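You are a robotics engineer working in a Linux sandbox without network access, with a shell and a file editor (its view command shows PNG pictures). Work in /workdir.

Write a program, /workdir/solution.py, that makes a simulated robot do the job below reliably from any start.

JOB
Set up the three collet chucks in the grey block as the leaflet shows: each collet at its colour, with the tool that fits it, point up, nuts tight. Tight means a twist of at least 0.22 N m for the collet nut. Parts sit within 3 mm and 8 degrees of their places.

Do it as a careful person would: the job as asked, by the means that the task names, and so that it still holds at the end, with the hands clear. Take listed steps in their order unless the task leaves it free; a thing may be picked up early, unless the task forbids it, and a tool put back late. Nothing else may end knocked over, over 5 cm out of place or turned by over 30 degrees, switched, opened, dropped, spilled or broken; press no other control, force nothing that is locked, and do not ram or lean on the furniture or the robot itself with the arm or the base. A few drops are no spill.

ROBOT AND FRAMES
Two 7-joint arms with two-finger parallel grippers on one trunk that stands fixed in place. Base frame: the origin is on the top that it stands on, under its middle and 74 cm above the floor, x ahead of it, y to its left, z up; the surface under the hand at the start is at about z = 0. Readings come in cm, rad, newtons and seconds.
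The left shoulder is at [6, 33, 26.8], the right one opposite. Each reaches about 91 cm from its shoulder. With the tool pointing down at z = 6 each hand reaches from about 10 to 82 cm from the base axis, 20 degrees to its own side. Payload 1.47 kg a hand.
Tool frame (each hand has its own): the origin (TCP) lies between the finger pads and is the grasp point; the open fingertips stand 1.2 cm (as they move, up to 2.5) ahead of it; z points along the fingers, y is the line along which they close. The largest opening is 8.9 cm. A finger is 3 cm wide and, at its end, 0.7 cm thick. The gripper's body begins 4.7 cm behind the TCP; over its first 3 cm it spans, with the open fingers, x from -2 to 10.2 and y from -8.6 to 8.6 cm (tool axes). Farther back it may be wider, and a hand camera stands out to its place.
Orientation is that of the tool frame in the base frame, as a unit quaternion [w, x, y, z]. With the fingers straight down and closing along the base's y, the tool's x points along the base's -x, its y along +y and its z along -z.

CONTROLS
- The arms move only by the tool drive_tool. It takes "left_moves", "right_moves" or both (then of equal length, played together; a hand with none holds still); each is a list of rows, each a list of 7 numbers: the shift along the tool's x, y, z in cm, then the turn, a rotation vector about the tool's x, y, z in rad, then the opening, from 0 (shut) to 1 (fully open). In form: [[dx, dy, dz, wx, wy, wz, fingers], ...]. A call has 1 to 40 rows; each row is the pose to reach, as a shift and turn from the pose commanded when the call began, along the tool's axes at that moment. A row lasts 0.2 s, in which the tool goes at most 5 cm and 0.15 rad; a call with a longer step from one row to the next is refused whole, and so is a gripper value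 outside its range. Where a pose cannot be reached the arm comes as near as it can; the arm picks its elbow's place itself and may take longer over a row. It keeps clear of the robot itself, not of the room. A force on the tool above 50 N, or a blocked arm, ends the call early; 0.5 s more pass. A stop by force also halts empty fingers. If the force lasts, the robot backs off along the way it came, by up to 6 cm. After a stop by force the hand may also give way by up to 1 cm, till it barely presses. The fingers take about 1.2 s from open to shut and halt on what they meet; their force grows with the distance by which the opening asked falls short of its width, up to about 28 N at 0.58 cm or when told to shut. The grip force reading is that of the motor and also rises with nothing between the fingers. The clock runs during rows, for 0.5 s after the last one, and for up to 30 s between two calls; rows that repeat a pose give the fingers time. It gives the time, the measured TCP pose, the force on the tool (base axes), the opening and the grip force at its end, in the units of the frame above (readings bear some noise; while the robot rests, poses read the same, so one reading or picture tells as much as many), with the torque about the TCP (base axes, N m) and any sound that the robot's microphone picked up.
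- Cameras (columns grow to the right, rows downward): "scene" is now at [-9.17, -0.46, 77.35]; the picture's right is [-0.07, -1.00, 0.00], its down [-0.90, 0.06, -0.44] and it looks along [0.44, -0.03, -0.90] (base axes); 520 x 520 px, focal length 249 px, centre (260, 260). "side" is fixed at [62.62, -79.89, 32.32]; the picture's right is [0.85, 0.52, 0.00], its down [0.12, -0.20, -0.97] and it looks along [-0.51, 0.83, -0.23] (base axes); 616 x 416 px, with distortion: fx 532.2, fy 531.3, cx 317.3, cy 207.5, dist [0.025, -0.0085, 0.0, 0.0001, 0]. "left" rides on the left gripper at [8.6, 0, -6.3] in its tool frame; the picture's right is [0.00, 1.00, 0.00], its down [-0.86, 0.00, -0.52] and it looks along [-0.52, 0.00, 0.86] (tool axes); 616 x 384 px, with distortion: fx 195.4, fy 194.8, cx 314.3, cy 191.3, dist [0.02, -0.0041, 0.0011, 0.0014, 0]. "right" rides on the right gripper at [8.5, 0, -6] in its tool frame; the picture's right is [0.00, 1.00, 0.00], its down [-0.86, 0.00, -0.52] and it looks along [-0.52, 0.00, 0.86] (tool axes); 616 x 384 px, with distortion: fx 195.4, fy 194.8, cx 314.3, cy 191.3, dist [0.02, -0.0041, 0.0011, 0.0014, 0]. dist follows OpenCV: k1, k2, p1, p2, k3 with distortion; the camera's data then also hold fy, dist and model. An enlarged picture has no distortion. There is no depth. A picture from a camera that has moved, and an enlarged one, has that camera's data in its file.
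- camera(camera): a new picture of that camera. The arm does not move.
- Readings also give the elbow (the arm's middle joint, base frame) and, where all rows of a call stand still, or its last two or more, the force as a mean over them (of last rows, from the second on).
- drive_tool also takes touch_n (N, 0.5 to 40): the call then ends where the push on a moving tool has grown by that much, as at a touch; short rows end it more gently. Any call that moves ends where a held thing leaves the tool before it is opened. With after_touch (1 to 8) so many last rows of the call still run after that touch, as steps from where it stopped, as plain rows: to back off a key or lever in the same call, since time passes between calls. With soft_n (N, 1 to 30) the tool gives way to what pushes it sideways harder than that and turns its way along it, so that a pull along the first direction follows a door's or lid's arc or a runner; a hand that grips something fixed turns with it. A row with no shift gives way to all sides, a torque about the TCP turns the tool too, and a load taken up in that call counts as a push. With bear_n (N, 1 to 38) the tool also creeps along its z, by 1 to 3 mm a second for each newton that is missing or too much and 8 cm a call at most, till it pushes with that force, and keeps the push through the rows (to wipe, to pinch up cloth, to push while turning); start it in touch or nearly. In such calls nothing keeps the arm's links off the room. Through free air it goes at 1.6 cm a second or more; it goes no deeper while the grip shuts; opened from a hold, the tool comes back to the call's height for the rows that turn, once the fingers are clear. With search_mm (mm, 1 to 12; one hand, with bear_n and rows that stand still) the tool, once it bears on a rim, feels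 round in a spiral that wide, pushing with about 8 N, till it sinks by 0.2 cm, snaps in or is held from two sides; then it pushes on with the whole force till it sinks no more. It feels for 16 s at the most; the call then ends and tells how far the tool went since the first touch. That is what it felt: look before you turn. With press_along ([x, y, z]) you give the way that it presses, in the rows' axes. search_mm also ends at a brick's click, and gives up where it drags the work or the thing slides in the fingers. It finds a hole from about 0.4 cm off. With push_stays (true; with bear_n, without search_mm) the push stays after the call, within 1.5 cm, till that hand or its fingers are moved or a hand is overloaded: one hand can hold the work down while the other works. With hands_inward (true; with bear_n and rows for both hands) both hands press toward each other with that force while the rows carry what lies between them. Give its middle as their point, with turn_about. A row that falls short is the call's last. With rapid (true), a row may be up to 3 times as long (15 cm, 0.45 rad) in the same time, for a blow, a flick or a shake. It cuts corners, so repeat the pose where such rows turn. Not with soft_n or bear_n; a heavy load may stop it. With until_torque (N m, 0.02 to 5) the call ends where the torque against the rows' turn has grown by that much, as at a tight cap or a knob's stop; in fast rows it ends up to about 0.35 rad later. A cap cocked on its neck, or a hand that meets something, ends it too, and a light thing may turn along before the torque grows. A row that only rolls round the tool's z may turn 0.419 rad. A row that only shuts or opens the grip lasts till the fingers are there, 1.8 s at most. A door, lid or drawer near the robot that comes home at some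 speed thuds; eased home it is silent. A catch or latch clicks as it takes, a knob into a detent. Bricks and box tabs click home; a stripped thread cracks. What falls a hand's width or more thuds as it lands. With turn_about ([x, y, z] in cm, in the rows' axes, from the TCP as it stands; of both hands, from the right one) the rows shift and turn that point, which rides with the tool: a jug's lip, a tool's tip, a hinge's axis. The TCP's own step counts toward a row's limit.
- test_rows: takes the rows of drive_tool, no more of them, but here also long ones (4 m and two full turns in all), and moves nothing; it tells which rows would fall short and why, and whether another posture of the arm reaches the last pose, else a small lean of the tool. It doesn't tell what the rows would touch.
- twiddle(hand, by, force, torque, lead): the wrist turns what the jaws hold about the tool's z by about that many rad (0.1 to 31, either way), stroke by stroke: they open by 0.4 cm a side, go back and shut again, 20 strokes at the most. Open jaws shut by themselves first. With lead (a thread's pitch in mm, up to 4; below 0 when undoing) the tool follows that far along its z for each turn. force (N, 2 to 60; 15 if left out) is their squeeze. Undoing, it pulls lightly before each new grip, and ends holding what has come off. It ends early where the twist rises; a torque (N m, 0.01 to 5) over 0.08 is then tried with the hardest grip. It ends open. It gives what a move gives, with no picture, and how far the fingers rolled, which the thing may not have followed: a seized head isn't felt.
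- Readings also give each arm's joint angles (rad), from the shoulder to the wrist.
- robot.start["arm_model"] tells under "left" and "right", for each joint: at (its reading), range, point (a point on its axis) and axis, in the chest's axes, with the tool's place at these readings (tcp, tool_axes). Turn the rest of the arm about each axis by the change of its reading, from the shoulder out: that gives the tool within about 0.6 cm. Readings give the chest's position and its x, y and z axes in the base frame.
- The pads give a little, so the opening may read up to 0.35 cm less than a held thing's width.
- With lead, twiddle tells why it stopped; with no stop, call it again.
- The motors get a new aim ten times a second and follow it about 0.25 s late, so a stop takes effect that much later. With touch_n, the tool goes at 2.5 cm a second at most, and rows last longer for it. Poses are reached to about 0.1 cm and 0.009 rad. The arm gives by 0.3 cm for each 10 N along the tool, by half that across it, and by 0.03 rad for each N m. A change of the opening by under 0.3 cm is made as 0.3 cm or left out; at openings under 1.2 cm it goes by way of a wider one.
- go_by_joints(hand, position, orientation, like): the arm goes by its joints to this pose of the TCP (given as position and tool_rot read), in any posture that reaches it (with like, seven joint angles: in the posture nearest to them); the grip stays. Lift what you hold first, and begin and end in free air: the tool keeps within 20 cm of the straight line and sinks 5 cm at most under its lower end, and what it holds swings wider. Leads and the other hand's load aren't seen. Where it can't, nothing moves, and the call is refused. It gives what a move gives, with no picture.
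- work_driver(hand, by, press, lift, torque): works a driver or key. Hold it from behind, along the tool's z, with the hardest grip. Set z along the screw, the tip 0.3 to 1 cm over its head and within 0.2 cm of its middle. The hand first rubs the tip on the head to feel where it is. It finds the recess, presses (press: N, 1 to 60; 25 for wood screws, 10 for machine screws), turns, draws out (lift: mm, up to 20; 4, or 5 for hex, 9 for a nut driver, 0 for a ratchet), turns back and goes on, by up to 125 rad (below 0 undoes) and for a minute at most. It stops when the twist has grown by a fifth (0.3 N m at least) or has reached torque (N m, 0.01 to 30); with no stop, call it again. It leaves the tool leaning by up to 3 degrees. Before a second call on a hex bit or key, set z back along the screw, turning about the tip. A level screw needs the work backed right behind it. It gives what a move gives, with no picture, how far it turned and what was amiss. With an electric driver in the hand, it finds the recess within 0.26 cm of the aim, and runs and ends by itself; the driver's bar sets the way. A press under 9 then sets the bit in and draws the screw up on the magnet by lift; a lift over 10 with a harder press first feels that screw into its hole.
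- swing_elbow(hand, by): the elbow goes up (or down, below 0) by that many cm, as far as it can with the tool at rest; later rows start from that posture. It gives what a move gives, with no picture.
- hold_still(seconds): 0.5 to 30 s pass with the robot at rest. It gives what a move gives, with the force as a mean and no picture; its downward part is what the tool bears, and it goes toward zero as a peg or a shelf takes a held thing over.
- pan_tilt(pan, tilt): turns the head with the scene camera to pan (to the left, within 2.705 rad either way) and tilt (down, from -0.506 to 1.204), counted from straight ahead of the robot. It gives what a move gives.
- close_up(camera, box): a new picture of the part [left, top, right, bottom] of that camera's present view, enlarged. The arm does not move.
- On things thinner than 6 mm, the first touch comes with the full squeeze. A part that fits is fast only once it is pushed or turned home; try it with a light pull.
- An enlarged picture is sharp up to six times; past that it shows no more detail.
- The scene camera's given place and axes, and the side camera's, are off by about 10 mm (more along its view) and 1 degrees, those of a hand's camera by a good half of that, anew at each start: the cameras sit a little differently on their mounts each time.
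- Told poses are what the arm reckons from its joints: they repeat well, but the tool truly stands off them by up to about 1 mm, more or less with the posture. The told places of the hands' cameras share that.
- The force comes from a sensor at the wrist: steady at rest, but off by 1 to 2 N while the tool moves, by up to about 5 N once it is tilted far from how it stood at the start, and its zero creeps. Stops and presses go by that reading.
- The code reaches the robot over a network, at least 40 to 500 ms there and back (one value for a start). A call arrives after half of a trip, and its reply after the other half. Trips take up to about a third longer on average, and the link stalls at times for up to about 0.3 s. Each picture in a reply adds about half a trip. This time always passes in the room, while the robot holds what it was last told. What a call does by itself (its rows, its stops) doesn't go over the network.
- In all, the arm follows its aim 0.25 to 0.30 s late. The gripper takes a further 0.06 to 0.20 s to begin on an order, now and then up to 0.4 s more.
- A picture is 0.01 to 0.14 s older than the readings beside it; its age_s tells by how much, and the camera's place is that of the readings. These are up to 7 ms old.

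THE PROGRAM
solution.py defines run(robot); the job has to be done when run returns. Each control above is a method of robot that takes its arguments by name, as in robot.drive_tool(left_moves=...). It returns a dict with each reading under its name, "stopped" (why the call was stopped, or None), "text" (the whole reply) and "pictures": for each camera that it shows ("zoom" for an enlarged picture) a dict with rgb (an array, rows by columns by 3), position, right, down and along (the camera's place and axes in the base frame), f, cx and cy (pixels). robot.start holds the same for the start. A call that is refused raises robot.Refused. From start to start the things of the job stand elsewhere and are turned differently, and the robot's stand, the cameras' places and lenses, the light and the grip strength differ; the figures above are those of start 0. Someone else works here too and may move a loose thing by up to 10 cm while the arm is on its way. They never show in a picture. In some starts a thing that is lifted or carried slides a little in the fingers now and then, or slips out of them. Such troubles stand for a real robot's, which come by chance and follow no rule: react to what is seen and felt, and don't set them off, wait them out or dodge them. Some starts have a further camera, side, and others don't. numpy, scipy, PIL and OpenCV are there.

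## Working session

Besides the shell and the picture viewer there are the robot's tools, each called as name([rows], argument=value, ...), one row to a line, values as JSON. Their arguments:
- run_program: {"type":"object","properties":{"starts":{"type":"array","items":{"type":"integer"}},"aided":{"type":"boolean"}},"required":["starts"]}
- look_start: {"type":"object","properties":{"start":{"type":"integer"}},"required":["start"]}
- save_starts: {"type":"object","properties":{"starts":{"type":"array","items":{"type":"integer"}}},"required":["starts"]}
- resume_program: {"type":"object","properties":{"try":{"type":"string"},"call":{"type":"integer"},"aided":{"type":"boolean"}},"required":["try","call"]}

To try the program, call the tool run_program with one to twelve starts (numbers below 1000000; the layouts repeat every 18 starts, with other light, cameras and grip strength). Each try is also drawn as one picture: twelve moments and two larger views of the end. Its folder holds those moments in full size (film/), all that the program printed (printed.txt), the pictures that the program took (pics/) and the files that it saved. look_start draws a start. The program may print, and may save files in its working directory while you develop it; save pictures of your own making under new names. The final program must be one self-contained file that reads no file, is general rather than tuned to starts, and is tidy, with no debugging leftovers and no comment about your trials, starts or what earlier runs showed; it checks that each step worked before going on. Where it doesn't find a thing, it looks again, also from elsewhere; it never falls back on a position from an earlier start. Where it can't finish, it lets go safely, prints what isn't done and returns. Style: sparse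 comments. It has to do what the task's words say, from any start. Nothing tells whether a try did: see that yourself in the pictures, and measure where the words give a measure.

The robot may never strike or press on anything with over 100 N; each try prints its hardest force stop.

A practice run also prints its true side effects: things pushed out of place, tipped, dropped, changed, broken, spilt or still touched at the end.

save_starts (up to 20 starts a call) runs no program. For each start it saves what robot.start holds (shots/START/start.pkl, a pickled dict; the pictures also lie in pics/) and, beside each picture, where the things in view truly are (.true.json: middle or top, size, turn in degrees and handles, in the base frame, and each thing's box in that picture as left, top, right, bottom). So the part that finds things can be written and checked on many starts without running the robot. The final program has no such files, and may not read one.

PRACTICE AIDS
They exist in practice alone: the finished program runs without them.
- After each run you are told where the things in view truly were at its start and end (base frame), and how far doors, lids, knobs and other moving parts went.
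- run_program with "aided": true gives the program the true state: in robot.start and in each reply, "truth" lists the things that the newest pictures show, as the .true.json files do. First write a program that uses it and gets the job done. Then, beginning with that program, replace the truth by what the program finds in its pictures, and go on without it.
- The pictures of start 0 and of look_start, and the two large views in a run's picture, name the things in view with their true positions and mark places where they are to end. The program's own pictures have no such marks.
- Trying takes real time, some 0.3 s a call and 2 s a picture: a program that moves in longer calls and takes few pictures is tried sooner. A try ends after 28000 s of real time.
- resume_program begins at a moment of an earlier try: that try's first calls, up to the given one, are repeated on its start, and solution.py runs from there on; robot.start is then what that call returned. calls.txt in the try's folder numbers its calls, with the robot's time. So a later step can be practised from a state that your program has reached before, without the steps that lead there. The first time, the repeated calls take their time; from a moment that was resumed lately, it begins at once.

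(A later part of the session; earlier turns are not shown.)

```bash
cd /workdir; cat src/a_geom.py src/b_kin.py src/c_hand.py
```

```text
"""Sets up the three collet chucks in the grey block: chucks, collets, tools, nuts (cm, rad, N)."""
import itertools
from collections import namedtuple

import cv2
import numpy as np
from scipy.ndimage import gaussian_filter1d
from scipy.optimize import least_squares
from scipy.spatial.transform import Rotation


class Trouble(Exception):
    """A step did not work out."""


# ---------------------------------------------------------------- poses and solids

X, Y, Z = np.eye(3)
rad = np.radians
norm = np.linalg.norm


def unit(v):
    return v / np.maximum(norm(v, axis=-1, keepdims=True), 1e-9)


def wrap(angle, period=2 * np.pi):
    return (angle + period / 2) % period - period / 2


def rot(vector):
    return Rotation.from_rotvec(vector).as_matrix()


def rotvec(matrix):
    return Rotation.from_matrix(matrix).as_rotvec()


def pose(at=(0, 0, 0), turn=np.eye(3)):
    T = np.eye(4)
    T[:3, :3], T[:3, 3] = turn, at
    return T


def inverse(T):
    return pose(-T[:3, 3] @ T[:3, :3], T[:3, :3].T)


def apply(T, points):
    return np.asarray(points, float) @ T[:3, :3].T + T[:3, 3]


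def shifted(T, by):
    return pose(T[:3, 3] + by, T[:3, :3])


def turned(T, vector, about):
    R = rot(vector)
    return pose(about + R @ (T[:3, 3] - about), R @ T[:3, :3])


def swing(a, b):
    """The shortest rotation vector that takes direction a to direction b."""
    normal = np.cross(a, b)
    return (unit(normal) if norm(normal) > 1e-6 else unit(np.cross(a, X + 2 * Y))) * np.arctan2(norm(normal), a @ b)


def angle_between(a, b):
    return np.arccos(np.clip(unit(a) @ unit(b), -1, 1))


def bearing(v):
    return np.arctan2(v[1], v[0])


def heading(angle):
    return np.array([np.cos(angle), np.sin(angle), 0])


def facing(yaw, pitch=0):
    """Fingers down, the camera looking towards yaw; a positive pitch raises the camera's side."""
    return rot(Z * yaw) @ np.diag([-1.0, 1, -1]) @ rot(Y * pitch)


def between(A, B, step, turn):
    """Poses along the straight way from A (left out) to B."""
    shift, spin = B[:3, 3] - A[:3, 3], rotvec(A[:3, :3].T @ B[:3, :3])
    n = max(1, int(np.ceil(max(norm(shift) / step, norm(spin) / turn))))
    return [pose(A[:3, 3] + shift * k / n, A[:3, :3] @ rot(spin * k / n)) for k in range(1, n + 1)]


SPHERE = np.array([np.sqrt(1 - z * z) * heading(2.4 * k) + z * Z for k, z in enumerate(np.linspace(-0.99, 0.99, 80))])


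class Solid:
    """A box (three half sizes) or a cylinder (radius, half length) to keep clear of."""

    def __init__(self, T, half, slack=0.0):
        self.T, self.back, self.half, self.slack = T, inverse(T), np.array(half, float), slack

    @classmethod
    def rod(cls, a, b, radius, slack=0.0):
        a, b = np.array(a, float), np.array(b, float)
        return cls(pose((a + b) / 2, rot(swing(Z, unit(b - a)))), (radius, norm(b - a) / 2), slack)

    @classmethod
    def ball(cls, centre, radius):
        return cls(pose(centre), (0, 0, 0), radius)

    def corners(self):
        core = np.sign(SPHERE) * self.half if len(self.half) == 3 else np.column_stack(
            [unit(SPHERE[:, :2]) * self.half[0], np.sign(SPHERE[:, 2]) * self.half[1]])
        return apply(self.T, core + self.slack * SPHERE)

    def distance(self, points):
        p = np.abs(apply(self.back, points))
        if len(self.half) == 2:
            p = np.stack([np.hypot(p[..., 0], p[..., 1]), p[..., 2]], -1)
        p -= self.half
        return norm(np.maximum(p, 0), axis=-1) + np.minimum(p.max(-1), 0) - self.slack


def clearance(centres, radii, solids):
    """The smallest gap between balls (..., n, 3) and the solids, for each leading index."""
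    gap = np.full(centres.shape[:-2], 20.0)
    flat = centres.reshape(-1, 3)
    sizes = np.broadcast_to(radii, centres.shape[:-1]).ravel()
    for solid in solids:
        near = np.flatnonzero(norm(flat - solid.T[:3, 3], axis=1) - sizes < norm(solid.half) + solid.slack + 5)
        if len(near):
            gaps = np.full(len(flat), 20.0)
            gaps[near] = solid.distance(flat[near]) - sizes[near]
            gap = np.minimum(gap, gaps.reshape(centres.shape[:-1]).min(-1))
    return gap


# ---------------------------------------------------------------- the robot's shape

OPENING = 8.88


def camera_pole(pan):
    T = pose(turn=rot(Z * pan))
    return [Solid.rod((0, 0, 0), (0, 0, 8), 5.2), Solid(T @ pose((0, 0, 9.5)), (8.5, 2.8, 1.8)),
            Solid.rod(*apply(T, [(1.5, 0, 10), (-9, 0, 75)]), 2.5)]


def tip_reach(width):
    """How far the fingertips stand ahead of the TCP at this opening."""
    return np.sqrt(5.5 ** 2 - (width / 2 - 0.9) ** 2) - 2.99


def gripper_balls(width):
    """Rows of x, y, z, radius in the tool frame that fill the fingers, the body and the camera."""
    tip, pad = tip_reach(width), width / 2
    lever = np.arccos((pad - 0.9) / 5.5) - 0.55
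    knuckle = np.array([3.5 + 4.4 * np.cos(lever), -9.1 + 4.4 * np.sin(lever)])
    hinge = np.array([pad + 2.6, tip - 6.1])
    side = [(x, pad + 0.35, tip - z, 0.35) for x in (-1.15, -0.4, 0.4, 1.15) for z in (0.35, 1.0)]
    side += [(x, pad + 0.55, tip - z, 0.55) for x in (-0.95, 0, 0.95) for z in (1.9, 2.8, 3.6)]
    side += [(0, pad + 1.2, tip - 4.6, 1.1), (0, *hinge, 1.2), (0, *knuckle, 1.1), (0, *(knuckle + hinge) / 2, 1.1),
             (0, *(knuckle + (3.5, -9.1)) / 2, 1.2), (0, 3, -6.7, 2.1), (0, 2.2, -9.5, 3.0), (0, 0.8, -13, 4.0)]
    middle = [(0, 0, -6.7, 2.1), (-3.8, 0, -10.5, 1.8), (9.0, 0, -7.0, 2.3), (6.3, 0, -9.5, 1.4), (0, 0, -17, 4.4)]
    return np.array(side + [(x, -y, z, r) for x, y, z, r in side] + middle)


class Chain:
    """Kinematics of one arm; every method takes many postures (rows of joint angles) at once."""

    def __init__(self, model, chest):
        self.zero = np.array(model["at"])
        self.low, self.high = np.array(model["range"]).T
        self.points, self.axes = apply(chest, model["point"]), np.array(model["axis"]) @ chest[:3, :3].T
        self.axes = unit(self.axes)
        self.tool = chest @ pose(model["tcp"], Rotation.from_matrix(np.transpose(model["tool_axes"])).as_matrix())
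        self.cross = np.array([np.cross(np.eye(3), a) for a in self.axes])
        shoulder, upper, elbow, wrist = self.points[[1, 2, 3, 5]]
        bend = wrist + self.axes[4] * ((elbow - wrist) @ self.axes[4])
        neck = self.tool[:3, 3] - 24.7 * self.tool[:3, 2]
        balls = [(1, shoulder, 10.0), (2, upper, 6.0), (2, (shoulder + upper) / 2, 5.5), (3, elbow, 7.0)]
        balls += [(4, bend + (wrist - bend) * k, 5.0) for k in (0.15, 0.35, 0.55, 0.75)]
        balls += [(4, wrist, 5.5), (5, neck, 5.5), (5, (neck + wrist) / 2, 5.5), (5, neck + 4 * self.tool[:3, 2], 4.8)]
        self.link, self.centres, self.radii = (np.array(c) for c in zip(*balls))
        self.base = shoulder * (1, 1, 0)
        self.column = [Solid.rod(self.base, self.base + top * Z, radius)
                       for top, radius in ((1, 6.35), (4, 5.9), (9, 5.3), (31, 4.7))]
        self.column.append(Solid(pose(self.base + (-7.5, 0, 3)), (3.5, 2.5, 3)))

    def links(self, q):
        R, t = np.broadcast_to(np.eye(3), (len(q), 3, 3)), np.zeros((len(q), 3))
        sin, cos = np.sin(q - self.zero)[..., None, None], np.cos(q - self.zero)[..., None, None]
        turns, shifts = [], []
        for j, (K, point) in enumerate(zip(self.cross, self.points)):
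            joint = np.eye(3) + sin[:, j] * K + (1 - cos[:, j]) * (K @ K)
            t = t + R @ point
            R = R @ joint
            t = t - R @ point
            turns.append(R)
            shifts.append(t)
        return np.stack(turns, 1), np.stack(shifts, 1)

    def tools(self, q, links=None):
        R, t = links or self.links(q)
        T = np.tile(np.eye(4), (len(q), 1, 1))
        T[:, :3, :3], T[:, :3, 3] = R[:, 6] @ self.tool[:3, :3], R[:, 6] @ self.tool[:3, 3] + t[:, 6]
        return T

    def balls(self, q):
        R, t = self.links(q)
        return np.einsum("bkij,kj->bki", R[:, self.link], self.centres) + t[:, self.link]

    def solve(self, q, goals, rounds):
        """Least-motion inverse kinematics. Gives the postures and what they miss the goals by."""
        for k in range(rounds + 1):
            R, t = self.links(q)
            T = self.tools(q, (R, t))
            miss = np.hstack([(goals[..., :3, 3] - T[:, :3, 3]) / 20,
                              rotvec(goals[..., :3, :3] @ T[:, :3, :3].transpose(0, 2, 1))])
            if k == rounds:
                return q, 20 * norm(miss, axis=1)
            axes = np.einsum("bkij,kj->bki", R, self.axes)
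            levers = T[:, None, :3, 3] - np.einsum("bkij,kj->bki", R, self.points) - t
            J = np.concatenate([np.cross(axes, levers) / 20, axes], 2)
            step = (J @ np.linalg.solve(J.transpose(0, 2, 1) @ J + 0.002 * np.eye(6), miss[..., None]))[..., 0]
            q = np.clip(q + step / np.maximum(1, np.abs(step).max(1, keepdims=True) / 0.5), self.low, self.high)

    def margin(self, q):
        return np.minimum(q - self.low, self.high - q).min(-1)

    def seeds(self, goal):
        """Starting postures: elbow up and swung to either side, wrist both ways."""
        azimuth = bearing(goal[:3, 3] - 20 * goal[:3, 2] - self.base) * np.sign(self.axes[0, 2])
        same_way = np.sign(self.axes[0, 2] * self.axes[2, 2])
        return np.clip([(azimuth + elbow, -0.2, -elbow * same_way, 2.2, flip, bend, spin)
                        for elbow in (0, -0.8, 0.8) for flip, bend in ((0, 1.2), (2.2, -0.8), (-2.2, -0.8))
                        for spin in (-2, 0, 2)], self.low, self.high)


# ---------------------------------------------------------------- moving a hand

class Route:
    """Tool poses to follow, the cost of choosing them, and whatever the caller wants back."""

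    def __init__(self, cost, *poses, tag=None):
        self.cost, self.poses, self.tag = cost, poses, tag

    def steps(self, n=4):
        out = [self.poses[0]]
        for A, B in zip(self.poses, self.poses[1:]):
            shift, spin = B[:3, 3] - A[:3, 3], rotvec(A[:3, :3].T @ B[:3, :3])
            out += [pose(A[:3, 3] + shift * k / n, A[:3, :3] @ rot(spin * k / n)) for k in range(1, n + 1)]
        return np.array(out)


def place_balls(T, balls):
    return np.einsum("...ij,kj->...ki", T[..., :3, :3], balls[:, :3]) + T[..., None, :3, 3]


class Hand:
    def __init__(self, robot, name, shared):
        start = robot.start
        self.robot, self.name, self.shared = robot, name, shared
        self.chain = Chain(start["arm_model"][name], pose(start["chest position"], np.transpose(start["chest axes"])))
        self.pole = camera_pole(start["head pan, tilt"][0])
        self.other, self.load = None, np.zeros((0, 4))
        self.aim = self.T
        self.opening = 0.0 if start[name + "_grip_force"] > 10 else min(1.0, self.width / OPENING)
        self.camera = Camera(self)

    @property
    def T(self):
        w, x, y, z = self.shared[self.name + "_tool_rot"]
        return pose(self.shared[self.name + "_position"], Rotation.from_quat([x, y, z, w]).as_matrix())

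    q = property(lambda self: np.array(self.shared[self.name + "_joint angles"], float))
    width = property(lambda self: self.shared[self.name + "_width"])
    force = property(lambda self: np.array(self.shared[self.name + "_ft_force"], float))
    torque = property(lambda self: np.array(self.shared[self.name + "_torque"], float))

    def call(self, control, **arguments):
        reply = getattr(self.robot, control)(**arguments)
        self.shared.update(reply)
        return reply

    def rows(self, poses):
        back = inverse(self.aim)
        return [[*map(float, D[:3, 3]), *map(float, rotvec(D[:3, :3])), float(self.opening)]
                for D in (back @ T for T in poses)]

    def drive(self, poses, **options):
        """Plays the poses as rows. Gives the reply of the last call."""
        while True:
            count = next((k for k, T in enumerate(poses[:40])
                          if k and norm(rotvec(self.aim[:3, :3].T @ T[:3, :3])) > 2.4), 40)
            part, poses = poses[:count], poses[count:]
            reply = self.call("drive_tool", **{self.name + "_moves": self.rows(part)}, **options)
            off = inverse(part[-1]) @ self.T
            self.arrived = not reply["stopped"] and norm(off[:3, 3]) < 0.6 and norm(rotvec(off[:3, :3])) < 0.05
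            exact = self.arrived and norm(off[:3, 3]) < 0.15 and not {"bear_n", "soft_n"} & set(options)
            self.aim = part[-1] @ pose(0.2 * off[:3, 3], rot(0.2 * rotvec(off[:3, :3]))) if exact else self.T
            if not poses or not self.arrived:
                return reply

    def move(self, *goals, step=3.0, turn=0.12, **options):
        """Goes straight from goal to goal and comes to rest."""
        poses = []
        for A, B in zip((self.aim,) + goals, goals):
            poses += between(A, B, step, turn)
        return self.drive(poses + [goals[-1]] * 2, **options)

    def set_gap(self, width, **options):
        self.opening = float(np.clip(width / OPENING, 0, 1))
        return self.drive([self.aim] * 3, **options)

    def rest(self, seconds=0.5):
        return self.call("hold_still", seconds=seconds)

    def test(self, poses):
        return self.robot.test_rows(**{self.name + "_moves": self.rows(poses)})["text"]

    def in_reach(self, poses):
        keep = np.unique(np.linspace(0, len(poses) - 1, min(len(poses), 20)).round().astype(int))
        return "every row is in reach" in self.test([poses[k] for k in keep])

    def arm(self, links=8):
        centres = self.chain.balls(self.q[None])[0]
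        return self.chain.column + [Solid.ball(c, r + 1) for c, r in zip(centres[:links], self.chain.radii)]

    def body(self):
        """This arm and hand as solids for the other one to keep clear of."""
        balls = gripper_balls(self.width)
        balls = np.vstack([balls[balls[:, 3] > 1.1], [0, 0, 0, max(3.0, self.width / 2 + 1.5)], self.load])
        return self.arm(None) + [Solid.ball(apply(self.T, ball[:3]), ball[3] + 1) for ball in balls]

    def hand_gap(self, T, solids, width, loaded=True):
        """Room to spare round the hand at poses T; the bulky parts ask for more than the fingertips."""
        balls = gripper_balls(width)
        balls[:, 3] += np.where(balls[:, 3] < 0.6, 0, np.where(balls[:, 3] < 1.5, 0.2, 0.5))
        balls = np.vstack([balls, self.load]) if loaded else balls
        centres = place_balls(T, balls)
        return np.minimum(clearance(centres, balls[:, 3], solids), (centres[..., 2] - balls[:, 3]).min(-1))

    def self_gap(self, T, width):
        balls = gripper_balls(width)
        return clearance(place_balls(T, balls), balls[:, 3], self.chain.column + self.pole + self.other.body())

    def arm_gap(self, q, solids):
        """Room to spare round the arm's links."""
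        chain = self.chain
        centres, radii = chain.balls(q), chain.radii
        room = clearance(centres[:, 1:], radii[1:], solids + self.pole + self.other.body())
        room = np.minimum(room, (centres[..., 2] - radii).min(1))
        own = clearance(centres[:, 5:], radii[5:], chain.column)
        balls = gripper_balls(OPENING)[-5:]
        hand = np.concatenate([place_balls(chain.tools(q), balls), centres[:, 7:]], 1)
        gaps = norm(hand[:, :, None] - centres[:, None, :3], axis=-1) - radii[:3]
        fold = (gaps - np.concatenate([balls[:, 3], radii[7:]])[:, None]).min((1, 2))
        return np.minimum(np.minimum(room, own), fold + 2) - 1.5

    def follow(self, q, paths):
        """The postures that the arm takes along paths (n, steps, 4, 4), and which paths it keeps to."""
        postures, kept = [], np.ones(len(q), bool)
        for k in range(paths.shape[1]):
            after, miss = self.chain.solve(q, paths[:, k], 3)
            kept &= (miss < 0.4) & (np.abs(after - q).max(1) < 0.7) & (self.chain.margin(after) > min(0.06, self.chain.margin(self.q) - 0.02))
            q = after
            postures.append(q)
        return np.stack(postures, 1), kept

    def posture_cost(self, Q, solids):
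        """Cost of postures (n, steps, 7) near the work; infinite where the arm has no room."""
        gap = self.arm_gap(Q.reshape(-1, 7), solids).reshape(Q.shape[:2]).min(1)
        elbow = self.chain.balls(Q[:, -1])[:, 3, 2]
        return (np.where(gap > 0, 0.2 * np.maximum(0, 4 - gap), np.inf) + 0.02 * np.maximum(0, 50 - elbow)
                + 4 * np.maximum(0, 0.5 - self.chain.margin(Q).min(1))
                + 2 * np.maximum(0, 0.5 - np.abs(Q[..., 5]).min(1)) + 0.8 * (Q[:, -1, 5] < 0))

    def arc(self, B, height, long_way):
        """Up, round the arm's base at that height, and down to B."""
        A, base = self.aim, self.chain.base
        a, b = A[:3, 3] - base, B[:3, 3] - base
        spin = wrap(bearing(B[:3, 1]) - bearing(A[:3, 1]))
        spin -= long_way * 2 * np.pi * np.sign(spin)
        lean = rotvec(A[:3, :3].T @ rot(-spin * Z) @ B[:3, :3])
        s = np.linspace(0, 1, 25)[1:, None]
        azimuth = bearing(a) + s * (bearing(b) - bearing(a))
        radius = np.hypot(*a[:2]) * (1 - s) + np.hypot(*b[:2]) * s
        radius += np.maximum(0, 27 - radius) * np.sin(np.pi * s) * min(1, norm(a - b) / 25)
        za, zb = max(a[2], height), max(b[2], height)
        middle = np.tile(np.eye(4), (len(s), 1, 1))
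        middle[:, :3, :3] = rot(s * spin * Z) @ A[:3, :3] @ rot(s * lean)
        middle[:, :3, 3] = base + np.hstack([radius * np.cos(azimuth), radius * np.sin(azimuth), za + s * (zb - za)])
        return np.array([shifted(A, Z * (za - a[2]) * k / 4) for k in range(1, 5)] + list(middle)
                        + [shifted(B, Z * (zb - b[2]) * k / 4) for k in range(3, -1, -1)])

    def straight_plans(self, routes, solids, near):
        """Ways to the routes that keep the arm's present posture."""
        here = self.hand_gap(self.aim, solids, self.width)
        tried = []
        for route, long_way in itertools.product(routes, (0, 1)):
            end = self.hand_gap(route.poses[0], solids, self.width)
            low = min(self.aim[2, 3], route.poses[0][2, 3])
            for height in low + np.array([0, 3, 6, 10, 15, 22, 30]):
                path = self.arc(route.poses[0], height, long_way)
                gap = self.hand_gap(path, solids, self.width)
                if gap.min() > min(1.5, here, end) - 0.1 and gap[8:24].min() > min(1.5, 0.3 * norm(path[-1] - self.aim)):
                    tried.append((route, path, 0.01 * (height - low)))
                    break
        if not tried:
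            return []
        paths = np.array([np.concatenate([path, route.steps()]) for route, path, _ in tried])
        Q, kept = self.follow(np.tile(self.q, (len(tried), 1)), paths)
        plans = []
        for k in np.flatnonzero(kept):
            route, path, cost = tried[k]
            transit = Q[k, :len(path)]
            if self.arm_gap(transit, solids).min() > min(0, self.arm_gap(self.q[None], solids)[0] - 0.3):
                cost += route.cost + self.posture_cost(Q[k, None, len(path):], near)[0]
                plans.append((cost + 0.1 * np.abs(np.diff(transit, axis=0)).sum(), route, path))
        return plans

    def joint_plans(self, routes, near):
        """Postures from which the routes can be followed."""
        seeds = [np.vstack([self.q, self.chain.seeds(route.poses[-1])]) for route in routes]
        which = np.repeat(np.arange(len(routes)), len(seeds[0]))
        paths = np.array([route.steps()[::-1] for route in routes])[which]
        q, miss = self.chain.solve(np.vstack(seeds), paths[:, 0], 30)
        good = np.flatnonzero((miss < 0.1) & (self.chain.margin(q) > 0.06))
        if not len(good):
            return []
        Q, kept = self.follow(q[good], paths[good])
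        cost = self.posture_cost(Q[:, ::-1], near) + 0.1 * np.abs(Q[:, -1] - self.q).sum(1) + np.where(kept, 0, np.inf)
        plans = []
        for k, route in enumerate(routes):
            mine = np.flatnonzero(which[good] == k)
            plans += [(route.cost + cost[j], route, Q[j, -1]) for j in mine[np.argsort(cost[mine])][:2]]
        return plans

    def joint_way(self, goal, solids):
        """Postures that lead from here to the goal posture through free air."""
        def gap(q):
            T = self.chain.tools(q)
            return np.minimum(np.minimum(self.hand_gap(T, solids, self.width) - 1.5, self.self_gap(T, self.width) - 2.2),
                              self.arm_gap(q, solids))

        def free(a, b):
            way = np.linspace(a, b, 3 + int(np.abs(b - a).max() / 0.07))
            moved = [np.abs(way - end).max(1) for end in (start, goal)]
            leeway = [min(0, g) - 0.3 + 4 * m for g, m in zip(ends, moved)]
            return (gap(way) > np.minimum(0.5, np.minimum(*leeway))).all()

        start = self.q
        ends = gap(np.array([start, goal]))
        if free(start, goal):
            return [goal]
        rng = np.random.default_rng(0)
        both = np.array([start, goal])
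        for rise in (6, 14, 24):
            raised = np.array([shifted(T, Z * rise) for T in self.chain.tools(both)])
            a, b = self.chain.solve(both, raised, 15)[0]
            if free(a, b) and free(start, a) and free(b, goal):
                return [a, b, goal]
        for spread in (0.3, 0.6, 1.0, 1.4):
            vias = start + rng.uniform(0.2, 0.8, (80, 1)) * (goal - start) + rng.normal(0, spread, (80, 7))
            vias = vias[self.chain.margin(vias) > 0.15]
            vias = vias[gap(vias) > 2] if len(vias) else vias
            for via in sorted(vias, key=lambda v: norm(v - start) + norm(v - goal))[:15]:
                if free(start, via) and free(via, goal):
                    return [via, goal]
        return None

    def go_by_joints(self, goal, T, solids):
        way = self.joint_way(goal, solids)
        if way is None:
            return False
        postures = []
        for a, b in zip([self.q] + way, way):
            postures += list(np.linspace(a, b, 2 + int(np.abs(b - a)[:6].max() / 1.1))[1:])
        for q, target in zip(postures, list(self.chain.tools(np.array(postures)))[:-1] + [T]):
            x, y, z, w = Rotation.from_matrix(target[:3, :3]).as_quat()
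            try:
                reply = self.call("go_by_joints", hand=self.name, position=target[:3, 3].tolist(),
                                  orientation=[float(v) for v in (w, x, y, z)], like=q.tolist())
            except self.robot.Refused:
                return False
            if reply["stopped"] or norm(self.T[:3, 3] - target[:3, 3]) > 0.5:
                self.aim = self.T
                raise Trouble(f"the {self.name} arm was stopped on its way: {reply['stopped']}")
            self.aim = target
        self.rest()
        return True

    def screen(self, routes, near, width):
        """The routes on which the hand itself has room, cheapest first."""
        if not routes:
            return []
        steps = np.array([route.steps(2) for route in routes])
        room = self.hand_gap(steps, near, width, loaded=False).min(1)
        own = self.self_gap(steps, width).min(1)
        out = [Route(route.cost + 1.5 * max(0, 0.8 - r) + 1.5 * max(0, 3.2 - o), *route.poses, tag=route.tag)
               for route, r, o in zip(routes, room, own) if r > 0.08 and o > 1.6]
        return sorted(out, key=lambda route: route.cost)

    def go(self, routes, solids, near=None, width=None, batches=8):
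        """Moves to the first pose of the best route that can be followed, and gives that route (or None).

        solids are avoided on the way there, near (by default the same) along the route itself."""
        near = solids if near is None else near
        routes = self.screen(routes, near, self.width if width is None else width)
        for first in range(0, min(len(routes), 16 * batches), 16):
            batch = routes[first:first + 16]
            refused = []
            for _ in range(3):
                origin = self.q
                batch = [route for route in batch if route not in refused]
                if not batch:
                    break
                plans = self.straight_plans(batch if len(self.load) else batch[:6], solids, near)
                if not (len(self.load) and any(cost < 10 for cost, _, _ in plans)):
                    plans += [(cost + 0.3, route, q) for cost, route, q in self.joint_plans(batch, near)]
                for cost, route, way in sorted(plans, key=lambda plan: plan[0]):
                    if not np.isfinite(cost) or route in refused:
                        continue
                    if way.ndim > 1:
                        if not self.in_reach(list(way) + list(route.poses)):
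                            continue
                        reply = self.drive(thinned(self.aim, way))
                        if reply["stopped"]:
                            raise Trouble(f"the {self.name} hand was stopped on its way: {reply['stopped']}")
                        if self.arrived:
                            return route
                    elif len(route.poses) > 1 and "no clear posture" in self.test(route.poses[-1:]):
                        refused.append(route)
                    elif self.go_by_joints(way, route.poses[0], solids):
                        if len(route.poses) == 1 or self.in_reach(route.poses[1:]):
                            return route
                        refused.append(route)
                    if np.abs(self.q - origin).max() > 0.02:
                        break
                else:
                    break
        return None


def thinned(start, path, step=3.5, turn=0.13):
    """Rows of an even pace along a finely drawn path, ending at rest."""
    fine = [T for A, B in zip([start] + list(path), path) for T in between(A, B, step / 4, turn / 4)]
    rows, last = [], start
    for T, following in zip(fine, fine[1:]):
        off = inverse(last) @ following
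        ease = min(1.0, 0.4 + 0.3 * len(rows))
        if norm(off[:3, 3]) > ease * step or norm(rotvec(off[:3, :3])) > ease * turn:
            rows.append(T)
            last = T
    return rows + [path[-1]] * 3
```

```bash
cd /workdir; cat src/d_see.py src/e_shapes.py src/f_fit.py
```

```text
# ---------------------------------------------------------------- pictures

TABLE, HOLE, DARK, SLATE, STEEL, BRIGHT, RED, BLUE, YELLOW, GOLD, WOOD, PAPER, UNKNOWN = range(13)
SHADES = np.array([(1, 1, 1), (.1, .1, .1), (.3, .27, .32), (.5, .55, .7), (1.05, 1, 1.05), (1.8, 1.6, 1.7),
                   (1.7, .5, .5), (.5, .7, 1.6), (1.9, 1.4, .3), (1.2, .7, .1), (1.4, 1, .65), (1.6, 1.5, 1.4), (1, 1, 1)])
COLOURED = (RED, BLUE, YELLOW, GOLD, WOOD)


def ramp(x, zero, one):
    return np.clip((x - zero) / (one - zero), 0, 1)


def hues(tones):
    """Lightness, redness and blueness on a log scale."""
    r, g, b = np.moveaxis(np.log(tones + 0.06) - np.log(1.06), -1, 0).astype(np.float32)
    return (r + g + b) / 3, r - g, b - g


def likeness(tones):
    """For each material, how much each pixel (given relative to the table's colour) looks like it."""
    light, a, b = hues(tones)
    chroma = np.hypot(a, b)
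    grey, black = ramp(chroma, 0.28, 0.18), ramp(light, -0.7, -1.05)
    table = ramp(chroma, 0.075, 0.04) * (1 - black) * ramp(light, 0.55, 0.35)
    bluish = ramp(b, 0.035, 0.07) * grey
    dark = np.maximum(black * grey, bluish * ramp(light, -0.05, -0.3) * ramp(a, -0.04, 0))
    warm = ramp(-b, 0.1, 0.2) * ramp(a, 0.03, 0.1) * ramp(a + b, 0.45, 0.25)
    golden = ramp(-b - a, 0.15, 0.35)
    wood = warm * (1 - golden) * ramp(a, 0.1, 0.17)
    return np.array([
        table, ramp(light, -0.4, -0.8), dark,
        np.maximum(black * grey, bluish * ramp(light, 0.3, 0.1) * ramp(a, 0.06, 0.02)),
        np.maximum(grey * (1 - 0.3 * table - 0.6 * dark), 0.4 * wood), grey * (0.4 + 0.6 * ramp(light, 0, 0.35)),
        ramp(a + b, 0.2, 0.45) * ramp(a, 0.2, 0.35), ramp(b, 0.24, 0.36), warm * golden, warm * golden,
        np.maximum(wood, 0.4 * black),
        np.maximum(0.45, ramp(a - b, 0.03, 0.06) * ramp(chroma, 0.2, 0.14) * ramp(light, -0.6, -0.3)) * (1 - table),
        1 + 0 * table], np.float32)


def fill(image, uv, value):
    cv2.fillConvexPoly(image, np.round(np.clip(uv, -2e4, 2e4) * 16).astype(np.int32), int(value), shift=4)


def picture_pose(picture):
    axes = np.transpose([picture["right"], picture["down"], picture["along"]])
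    return pose(picture["position"], Rotation.from_matrix(axes).as_matrix())


class Lens:
    """A pinhole camera at pose T (x to the right, y down, z along the view)."""

    def __init__(self, T, f, centre, size):
        self.T, self.f, self.centre, self.size = T, f, np.array(centre, float), np.array(size)

    def pixels(self, seen):
        return self.centre + self.f * seen[..., :2] / np.maximum(seen[..., 2:], 0.5)

    def project(self, points):
        return self.pixels(apply(inverse(self.T), points))

    def at_height(self, uv, z):
        uv = (np.asarray(uv, float) - self.centre) / self.f
        rays = np.concatenate([uv, np.ones_like(uv[..., :1])], -1) @ self.T[:3, :3].T
        return self.T[:3, 3] + rays * (z - self.T[2, 3]) / np.minimum(rays[..., 2:], -0.02)

    def scale(self, point):
        """Pixels for each cm at that point."""
        return self.f / max(0.5, apply(inverse(self.T), point)[2])

    def inside(self, uv, border=0):
        return ((uv >= border) & (uv <= self.size - 1 - border)).all(-1)

    def grid(self):
        return np.stack(np.meshgrid(*map(np.arange, self.size)), -1)


class View(Lens):
    """An undistorted picture whose colours are taken relative to the table's."""

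    def __init__(self, picture, camera, tool, width, robot_solids):
        self.rgb = np.asarray(picture["rgb"], np.float32)
        super().__init__(tool @ camera.mount, picture["f"], (picture["cx"] - 0.5, picture["cy"] - 0.5), self.rgb.shape[1::-1])
        self.camera, self.tool, self.width = camera, tool, width
        balls = gripper_balls(width)[:-4]
        self.blocked = self.covered(robot_solids + [Solid.ball(apply(tool, b[:3]), b[3] + 0.25) for b in balls])
        smooth = cv2.GaussianBlur(self.rgb, (0, 0), 0.9)
        floor = self.at_height(self.grid(), 0)
        self.on_table = (np.abs(floor[..., 0] - 33) < 41) & (np.abs(floor[..., 1]) < 73)
        if camera.tint is None:
            camera.tint = commonest_colour(smooth[(np.abs(floor[..., 0] - 25) < 25) & (np.abs(floor[..., 1]) < 55)])
        light, a, b = hues(smooth / camera.tint)
        bare = self.on_table & (np.hypot(a, b) < 0.03) & (np.abs(light) < 0.6)
        tint = np.median(smooth[bare], 0) if bare.mean() > 0.1 else camera.tint
        self.tones = (self.rgb / tint).astype(np.float32)
        self.likeness = likeness(smooth / tint)

    def covered(self, solids):
        image, back = np.zeros(self.size[::-1], np.uint8), inverse(self.T)
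        for solid in solids:
            seen = apply(back, solid.corners())
            seen = seen[seen[:, 2] > 0.4 * norm(seen, axis=1)]
            if len(seen) > 2:
                fill(image, cv2.convexHull(self.pixels(seen).astype(np.float32))[:, 0], 1)
        return image > 0

    def error_at(self, point):
        """How well this picture tells the place of a thing there."""
        ray = point - self.T[:3, 3]
        return 0.003 * (abs(ray[2]) + 3 * norm(ray[:2])) + 0.6 / self.scale(point) + (not self.camera.calibrated)


def commonest_colour(pixels):
    pixels = pixels[pixels.min(1) > 45]
    _, a, b = hues(pixels / 130)
    counts, *bounds = np.histogram2d(a, b, 80, [(-0.4, 0.4)] * 2)
    i, j = np.unravel_index(cv2.GaussianBlur(counts, (0, 0), 1).argmax(), counts.shape)
    return np.median(pixels[np.hypot(a - bounds[0][i] - 0.005, b - bounds[1][j] - 0.005) < 0.025], 0)


class Camera:
    """A hand's camera; mount is its pose in the tool frame."""

    def __init__(self, hand):
        self.hand, self.full = hand, hand.robot.start["pictures"][hand.name]
        self.mount = inverse(hand.T) @ picture_pose(self.full)
        self.tint, self.calibrated = None, False

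    def take(self, point, radius):
        """A picture, enlarged to that radius round the point."""
        hand = self.hand
        seen = apply(inverse(hand.T @ self.mount), point)
        size = np.array(self.full["rgb"].shape[1::-1])
        off = seen[:2] / max(seen[2], 0.5)
        half = np.clip(self.full["f"] * radius / norm(seen) * (1 + off @ off), size[1] / 12, size[1] / 2) * size / size[1]
        centre = np.clip((self.full["cx"], self.full["cy"]) + self.full["f"] * off, half, size - half)
        box = [int(round(v)) for v in (*(centre - half), *(centre + half))]
        picture = hand.robot.close_up(camera=hand.name, box=box)["pictures"]["zoom"]
        return View(picture, self, hand.T, hand.width, hand.arm() + hand.other.body() + hand.pole)


# ---------------------------------------------------------------- what the things look like

def circle(z, radius, y=0.0):
    angles = np.linspace(0, 2 * np.pi, 48, endpoint=False)
    return np.stack([radius * np.cos(angles), y + radius * np.sin(angles), z + 0 * angles], 1)


def lathe(material, *profile):
    return material, np.vstack([circle(z, radius) for z, radius in profile]), None


def disc(material, z, radius, side=1, y=0.0):
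    return material, circle(z, radius, y), side * Z


def box(material, xs, ys, zs, normal=None):
    return material, np.array(list(itertools.product(xs, ys, zs)), float), normal


class Shape:
    """Convex pieces (material, corners, normal if flat) stacked along z, with the foot at the origin.

    key is the material to search for. bulk lists (pose, half sizes) of the solids that fill the shape."""

    def __init__(self, name, key, pieces, bulk=None, count=1):
        self.name, self.key, self.pieces, self.count = name, key, pieces, count
        self.corners = np.vstack([piece[1] for piece in pieces])
        low, high = self.corners.min(0), self.corners.max(0)
        self.middle, self.length, self.radius = (low + high) / 2, high[2], high[1]
        self.span = norm(self.corners - self.middle, axis=1).max()
        self.levels = np.array([piece[1][:, 2].mean() for piece in pieces]).round(3)
        self.keyed = np.vstack([corners for material, corners, _ in pieces if material == key])
        self.anchor, self.round = self.keyed.mean(0), bulk is None
        self.bulk = bulk or [(pose((0, 0, (a + b) / 2)), (radius, (b - a) / 2)) for a, b, radius in
                             {(c[:, 2].min(), c[:, 2].max(), norm(c[:, :2], axis=1).max().round(2))
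                              for _, c, normal in pieces if normal is None and len(c) > 8}]

    def outlines(self, lens, seen):
        """Material, pixels and corners of each piece's outline, back to front; seen is the pose before the lens."""
        eye = inverse(seen)[:3, 3]
        for k in np.argsort(-np.abs(self.levels - eye[2]), kind="stable"):
            material, corners, normal = self.pieces[k]
            if normal is None or normal @ unit(eye - corners[0]) > 0.05:
                points = apply(seen, corners)
                if points[:, 2].max() > 1:
                    uv = np.clip(lens.pixels(points), -2e4, 2e4)
                    hull = cv2.convexHull(uv.astype(np.float32), returnPoints=False)[:, 0]
                    yield material, uv[hull], corners[hull]

    def paint(self, image, lens, T, value=None):
        for material, uv, _ in self.outlines(lens, inverse(lens.T) @ T):
            fill(image, uv, material if value is None else value)
        return image

    def settled(self, T, floor=0.0):
        return shifted(T, Z * (floor - apply(T, self.corners)[:, 2].min()))


BLOCK_TOP, SOCKETS = 5.36, (7.5, 0, -7.5)
CARRIER_PITCH, RACK_PITCH = 6.8, 4.8


def block_shape():
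    pieces = [box(SLATE, (-3.82, 3.82), (-13.9, 13.9), (0, 0.4)), box(SLATE, (-3.82, 3.82), (-11.78, 11.78), (0, BLOCK_TOP))]
    for colour, y in zip((RED, BLUE, YELLOW), SOCKETS):
        label = (y - 2.23, y + 2.23)
        pieces += [box(colour, (-3.61, -2.645), label, [BLOCK_TOP], Z), box(colour, [-3.82], label, (3.65, 4.95), -X)]
        pieces += [box(BRIGHT, (-0.67, 0.67), (y + side * 1.77, y + side * 2.72), [BLOCK_TOP + 0.82], Z) for side in (-1, 1)]
    return Shape("grey block", BLUE, pieces, [(pose((0, 0, 0.3)), (3.82, 13.9, 0.3)), (pose((0, 0, 2.7)), (3.82, 11.8, 2.7)),
                                              (pose((0, 0, 5.6)), (0.7, 10.3, 0.6))])


def chuck_shape():
    wing = np.linspace(-1, 1, 21) * np.arccos(0.805 / 2.3)
    flange = [(DARK, np.array([(2.3 * np.sin(a), side * 2.3 * np.cos(a), z) for a in wing for z in (4.8, 6.7)]), None)
              for side in (-1, 1)] + [box(DARK, (-1.63, 1.63), (-0.9, 0.9), (4.8, 6.7))]
    return Shape("chuck", DARK, [lathe(STEEL, (0, 0.89), (4.8, 1.59)), *flange, lathe(STEEL, (6.7, 1.53), (8.3, 1.53)),
                                 lathe(STEEL, (8.3, 1.39), (9.5, 1.39), (9.6, 1.3))], count=3)


def collet_shape(name, colour, bore):
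    return Shape(name, colour, [lathe(STEEL, (0, 0.87), (0.7, 1), (2.45, 1)), lathe(colour, (2.45, 1), (3.27, 1)),
                                lathe(STEEL, (3.27, 1), (3.4, 0.9)), disc(colour, 3.4, 0.88),
                                disc(STEEL, 3.4, bore + 0.15), disc(HOLE, 3.4, bore)])


def tool_shape(name, material, radius, tip):
    return Shape(name, material, [lathe(material, (0, radius), (8.4, radius), (8.8, tip))])


def wooden_shape(name, half, pitch, hole):
    x, y, z = half
    return Shape(name, WOOD, [box(WOOD, (-x, x), (-y, y), (0.25, 2 * z))]
                 + [disc(HOLE, 2 * z, hole, y=k * pitch) for k in (-1, 0, 1) if hole], [(pose((0, 0, z)), half)])


def fingers_shape(width):
    tip, pad = tip_reach(width), width / 2
    return Shape("fingers", DARK, [box(DARK, (-1.5, 1.5), (side * pad, side * (pad + 0.6)), (tip - 3.7, tip))
                                   for side in (-1, 1)], bulk=[None])


BLOCK, CHUCK = block_shape(), chuck_shape()
CARRIER = wooden_shape("chuck carrier", (2.9, 10, 2.7), CARRIER_PITCH, 1.62)
RACK = wooden_shape("drill block", (2, 7, 1.5), RACK_PITCH, 0)
LEAFLET = Shape("leaflet", PAPER, [(PAPER, np.array([(x, y, z) for x, z in ((-9.65, 0), (4.3, 26.4)) for y in (-21, 21)]), None)],
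                [(pose((-0.9, 0, 12.3), rot(Y * 0.486)), (2, 21, 15)), (pose((4, 0, 8)), (6, 21, 8))])
NUT = Shape("nut", DARK, [lathe(DARK, (0, 1.9), (1.8, 1.89), (2.05, 1.75)), disc(HOLE, 2.05, 0.74), disc(HOLE, 0, 1.4, -1)],
            count=3)
COLLETS = [collet_shape("red collet", RED, 0.42), collet_shape("blue collet", BLUE, 0.52),
           collet_shape("yellow collet", YELLOW, 0.62)]
TOOLS = [tool_shape("gold drill", GOLD, 0.4, 0.05), tool_shape("silver reamer", STEEL, 0.5, 0.38),
         tool_shape("black tap", DARK, 0.6, 0.35)]


# ---------------------------------------------------------------- fitting shapes to pictures

def lookup(image, uv):
    u, v = np.clip(np.round(uv), 0, np.array(image.shape[1::-1]) - 1).astype(int).T
    return image[v, u]


def nudge(p):
    return pose(p[:3], rot(p[3:6]))


class Edges:
    """Points on a shape's outlines, and where the picture shows an edge within reach (cm) of each."""

    def __init__(self, view, shape, seen, reach, behind=None, hidden=None):
        self.view = view
        scale = view.f / max(3.0, apply(seen, shape.middle)[2])
        self.points, self.normals, inner, outer = self.sample(view, shape, seen, behind)
        at = view.pixels(apply(seen, self.points))
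        keep = view.inside(at, 4) & (inner != outer)
        if hidden is not None:
            keep &= ~lookup(hidden, at)
        self.points, self.normals, at, inner, outer = (a[keep] for a in (self.points, self.normals, at, inner, outer))
        self.expected, self.scale, self.inner, self.outer = len(at), scale, inner, outer
        self.found, self.weights = at, np.zeros(len(at))
        if len(at):
            self.search(at, inner, outer, max(2.0, reach * scale))

    @staticmethod
    def sample(view, shape, seen, behind):
        drawn = list(shape.outlines(view, seen))
        order = np.zeros(view.size[::-1], np.uint8)
        for k, (_, uv, _) in enumerate(drawn):
            fill(order, uv, k + 1)
        materials = np.array([TABLE] + [piece[0] for piece in drawn])
        parts = []
        for k, (material, uv, corners) in enumerate(drawn):
            sides = np.roll(uv, -1, 0) - uv
            lengths = np.maximum(norm(sides, axis=1), 1e-6)
            ends = np.cumsum(lengths)
            along = np.arange(1.5, ends[-1], max(3, ends[-1] / 300))
            side = np.searchsorted(ends, along)
            share = 1 - (ends[side] - along) / lengths[side]
            points = corners[side] + share[:, None] * (np.roll(corners, -1, 0) - corners)[side]
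            normals = unit(sides[side, ::-1] * (1, -1))
            at = view.pixels(apply(seen, points))
            beyond = lookup(order, at + 2 * normals)
            outer = materials[beyond]
            if behind is not None:
                outer = np.where(beyond == 0, lookup(behind, at + 2 * normals), outer)
            keep = (lookup(order, at - 1.5 * normals) == k + 1) & (beyond <= k)
            parts.append((points[keep], normals[keep], np.full(keep.sum(), material), outer[keep]))
        return (np.concatenate(column) for column in zip(*parts))

    def search(self, at, inner, outer, reach):
        offsets = np.arange(-reach - 4, reach + 4.01, 0.5)
        along = self.normals[:, ::-1] * (1, -1)
        profile = 0
        for aside in (-1.2, 0, 1.2):
            uv = (at[:, None] + offsets[:, None] * self.normals[:, None] + aside * along[:, None]).astype(np.float32)
            profile = profile + cv2.remap(self.view.tones, uv[..., 0], uv[..., 1], cv2.INTER_LINEAR,
                                          borderMode=cv2.BORDER_REPLICATE) / 3
        contrast = SHADES[inner] - SHADES[outer]
        coloured = np.isin(inner, COLOURED) | np.isin(outer, COLOURED)
        contrast = unit(contrast - 0.8 * coloured[:, None] * contrast.mean(1, keepdims=True))
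        drop = -2 * gaussian_filter1d(np.einsum("ntc,nc->nt", profile, contrast), 2, axis=1, order=1)
        vague = (inner == STEEL) & (outer != DARK) & ~coloured | (outer == UNKNOWN)
        drop = np.where(vague[:, None], np.abs(drop), drop)
        peaks = (drop >= np.roll(drop, 1, 1)) & (drop > np.roll(drop, -1, 1)) & (np.abs(offsets) <= reach)
        merit = np.where(peaks, np.minimum(drop, 0.12 + 0.3 * drop), 0) * np.exp(-0.7 * (offsets / reach) ** 2)
        best, rows = np.clip(merit.argmax(1), 1, len(offsets) - 2), np.arange(len(at))
        a, b, c = (drop[rows, best + k] for k in (-1, 0, 1))
        off = offsets[best] + 0.25 * np.clip((a - c) / np.minimum(a - 2 * b + c, -1e-6), -2, 2)
        self.found = at + off[:, None] * self.normals
        self.weights = np.where(merit.max(1) > 0.012, np.clip(b / 0.06, 0, 1), 0)

    def misses(self, seen):
        return ((self.view.pixels(apply(seen, self.points)) - self.found) * self.normals).sum(1)

    def support(self, seen):
        """The share of the outline that lies on edges of the picture."""
        on = np.abs(self.misses(seen)) < 0.8 + 0.03 * self.scale
        return (on * np.minimum(1, 2 * self.weights)).sum() / max(self.expected, 20)


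def adjust(all_edges, place, spread, p, tolerances):
    """The parameters p (expected within spread of zero) for which place(p, view) puts the outlines on their edges."""
    def misses(q):
        return np.concatenate([edges.misses(place(q, edges.view)) for edges in all_edges])

    spread = np.asarray(spread, float)
    sure = np.concatenate([edges.weights * min(1, 40 / (edges.expected + 1)) for edges in all_edges])
    for tolerance in tolerances:
        r = misses(p)
        J = np.transpose([(misses(p + 1e-3 * spread * axis) - r) / 1e-3 if s else 0 * r
                          for s, axis in zip(spread, np.eye(len(p)))])
        relative, step = p / np.maximum(spread, 1e-9), 0 * p
        for _ in range(4):
            weighted = J.T * sure / (1 + ((r + J @ step) / tolerance) ** 2) / 0.5 ** 2
            step = -np.linalg.solve(weighted @ J + np.eye(len(p)), weighted @ r + relative)
        p = p + step * spread
    return p


def fit(views, shape, place, spread, reach, masks=lambda view: ()):
    """Fits the parameters of place(p, view), the shape's pose before each camera. Gives them and the edges."""
    p = np.zeros(len(spread))
    for near in (reach, 0.7 * reach, 0.45 * reach, 0.25 * reach + 0.03, 0.1 * reach + 0.05, 0.08):
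        all_edges = [Edges(view, shape, place(p, view), near, *masks(view)) for view in views]
        tolerance = max(0.6, 0.3 * near * all_edges[0].scale)
        p = adjust(all_edges, place, spread, p, (2 * tolerance, tolerance))
    return p, all_edges


class Evidence:
    """What each pixel tells for each material, beyond what the known things (the backdrop) account for."""

    def __init__(self, view, backdrop):
        self.view, self.open = view, (backdrop == TABLE).astype(np.float32)
        self.gains = view.likeness - np.take_along_axis(view.likeness, backdrop[None], 0)
        self.gains = np.where(backdrop == TABLE, self.gains, np.maximum(self.gains, 0))
        self.gains[TABLE] = (view.likeness[TABLE] - 1) * self.open
        self.seen = (backdrop != UNKNOWN).astype(np.float32)

    def spots(self, shape, count, least):
        """Pixels that show most of the shape's key material."""
        size = 0.6 if shape is BLOCK else np.clip(np.ptp(shape.keyed, axis=0)[:2].min() / 3, 0.3, 4)
        height = min(shape.anchor[2], 2.5 if shape.round else 20)
        view, found = self.view, []
        blur = np.clip(size * view.scale(view.at_height(view.size / 2, height)), 1.5, 40)
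        small = cv2.resize(np.maximum(self.gains[shape.key], 0), None, fx=1.5 / blur, fy=1.5 / blur, interpolation=cv2.INTER_AREA)
        small = cv2.GaussianBlur(small, (0, 0), 1.5)
        for _ in range(count):
            v, u = np.unravel_index(small.argmax(), small.shape)
            if small[v, u] < least:
                break
            found.append((np.array([u, v]) + 0.5) * blur / 1.5 - 0.5)
            cv2.circle(small, (int(u), int(v)), 5, 0, -1)
        return found

    def match(self, shape, poses, reach):
        """The best of the poses, each shifted level by up to reach: its gain (cm2), its share of a full match, itself."""
        view, middle = self.view, np.mean([apply(T, shape.middle) for T in poses], 0)
        eye, scale = view.T[:3, 3], 28 / shape.span
        spread = max(norm(apply(T, shape.middle) - middle) for T in poses)
        half, slide = int(36 + spread * scale), int(np.ceil(reach * scale))
        aimed = pose(eye, rot(swing(view.T[:3, 2], unit(middle - eye))) @ view.T[:3, :3])
        lens = Lens(aimed, scale * norm(middle - eye), (half, half), (2 * half + 1,) * 2)
        side = 2 * (half + slide) + 1
        fine = (np.stack(np.meshgrid(*[np.arange(2 * side)] * 2, indexing="xy"), -1) - side + 0.5) / 2 / lens.f
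        uv = view.project(apply(aimed, 10 * np.dstack([fine, np.ones(fine.shape[:2])]))).astype(np.float32)

        def warped(image):
            return cv2.resize(cv2.remap(image, uv, None, cv2.INTER_LINEAR), (side, side), interpolation=cv2.INTER_AREA)

        gains = {m: warped(self.gains[m]) for m in {TABLE} | {piece[0] for piece in shape.pieces}}
        worth = {TABLE: 0.5, STEEL: 0.6, HOLE: 0.7, **dict.fromkeys((RED, BLUE, YELLOW), 2.0)}
        best = None
        for T in poses:
            stencil = shape.paint(np.zeros(lens.size, np.uint8), lens, T)
            masks = {m: stencil == m for m in gains}
            masks[TABLE] = masks[TABLE] & (cv2.dilate(stencil, np.ones((9, 9))) > 0)
            score = sum(worth.get(m, 1) * cv2.matchTemplate(gains[m], mask.astype(np.float32), cv2.TM_CCORR)
                        for m, mask in masks.items() if mask.any())
            if best is None or score.max() > best[0]:
                best = score.max(), np.unravel_index(score.argmax(), score.shape), T, masks
        gain, (v, u), T, masks = best
        window = np.s_[v:v + 2 * half + 1, u:u + 2 * half + 1]
        due = sum(worth.get(m, 1) * (0.4 if m == STEEL else 1) * mask for m, mask in masks.items() if m != TABLE)
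        shown = (due * warped(self.open)[window]).sum() / due.sum()
        centre = apply(T, shape.middle)
        moved = lens.at_height(lens.project(centre) + (u - slide, v - slide), centre[2])
        return Match(shape, shifted(T, moved - centre), gain / scale ** 2, gain / due.sum() / max(shown, 0.5),
                     (due * warped(self.seen)[window]).sum() / due.sum(), -gains[TABLE][window][masks[TABLE]].mean())


Match = namedtuple("Match", "shape T gain share seen clutter")
```

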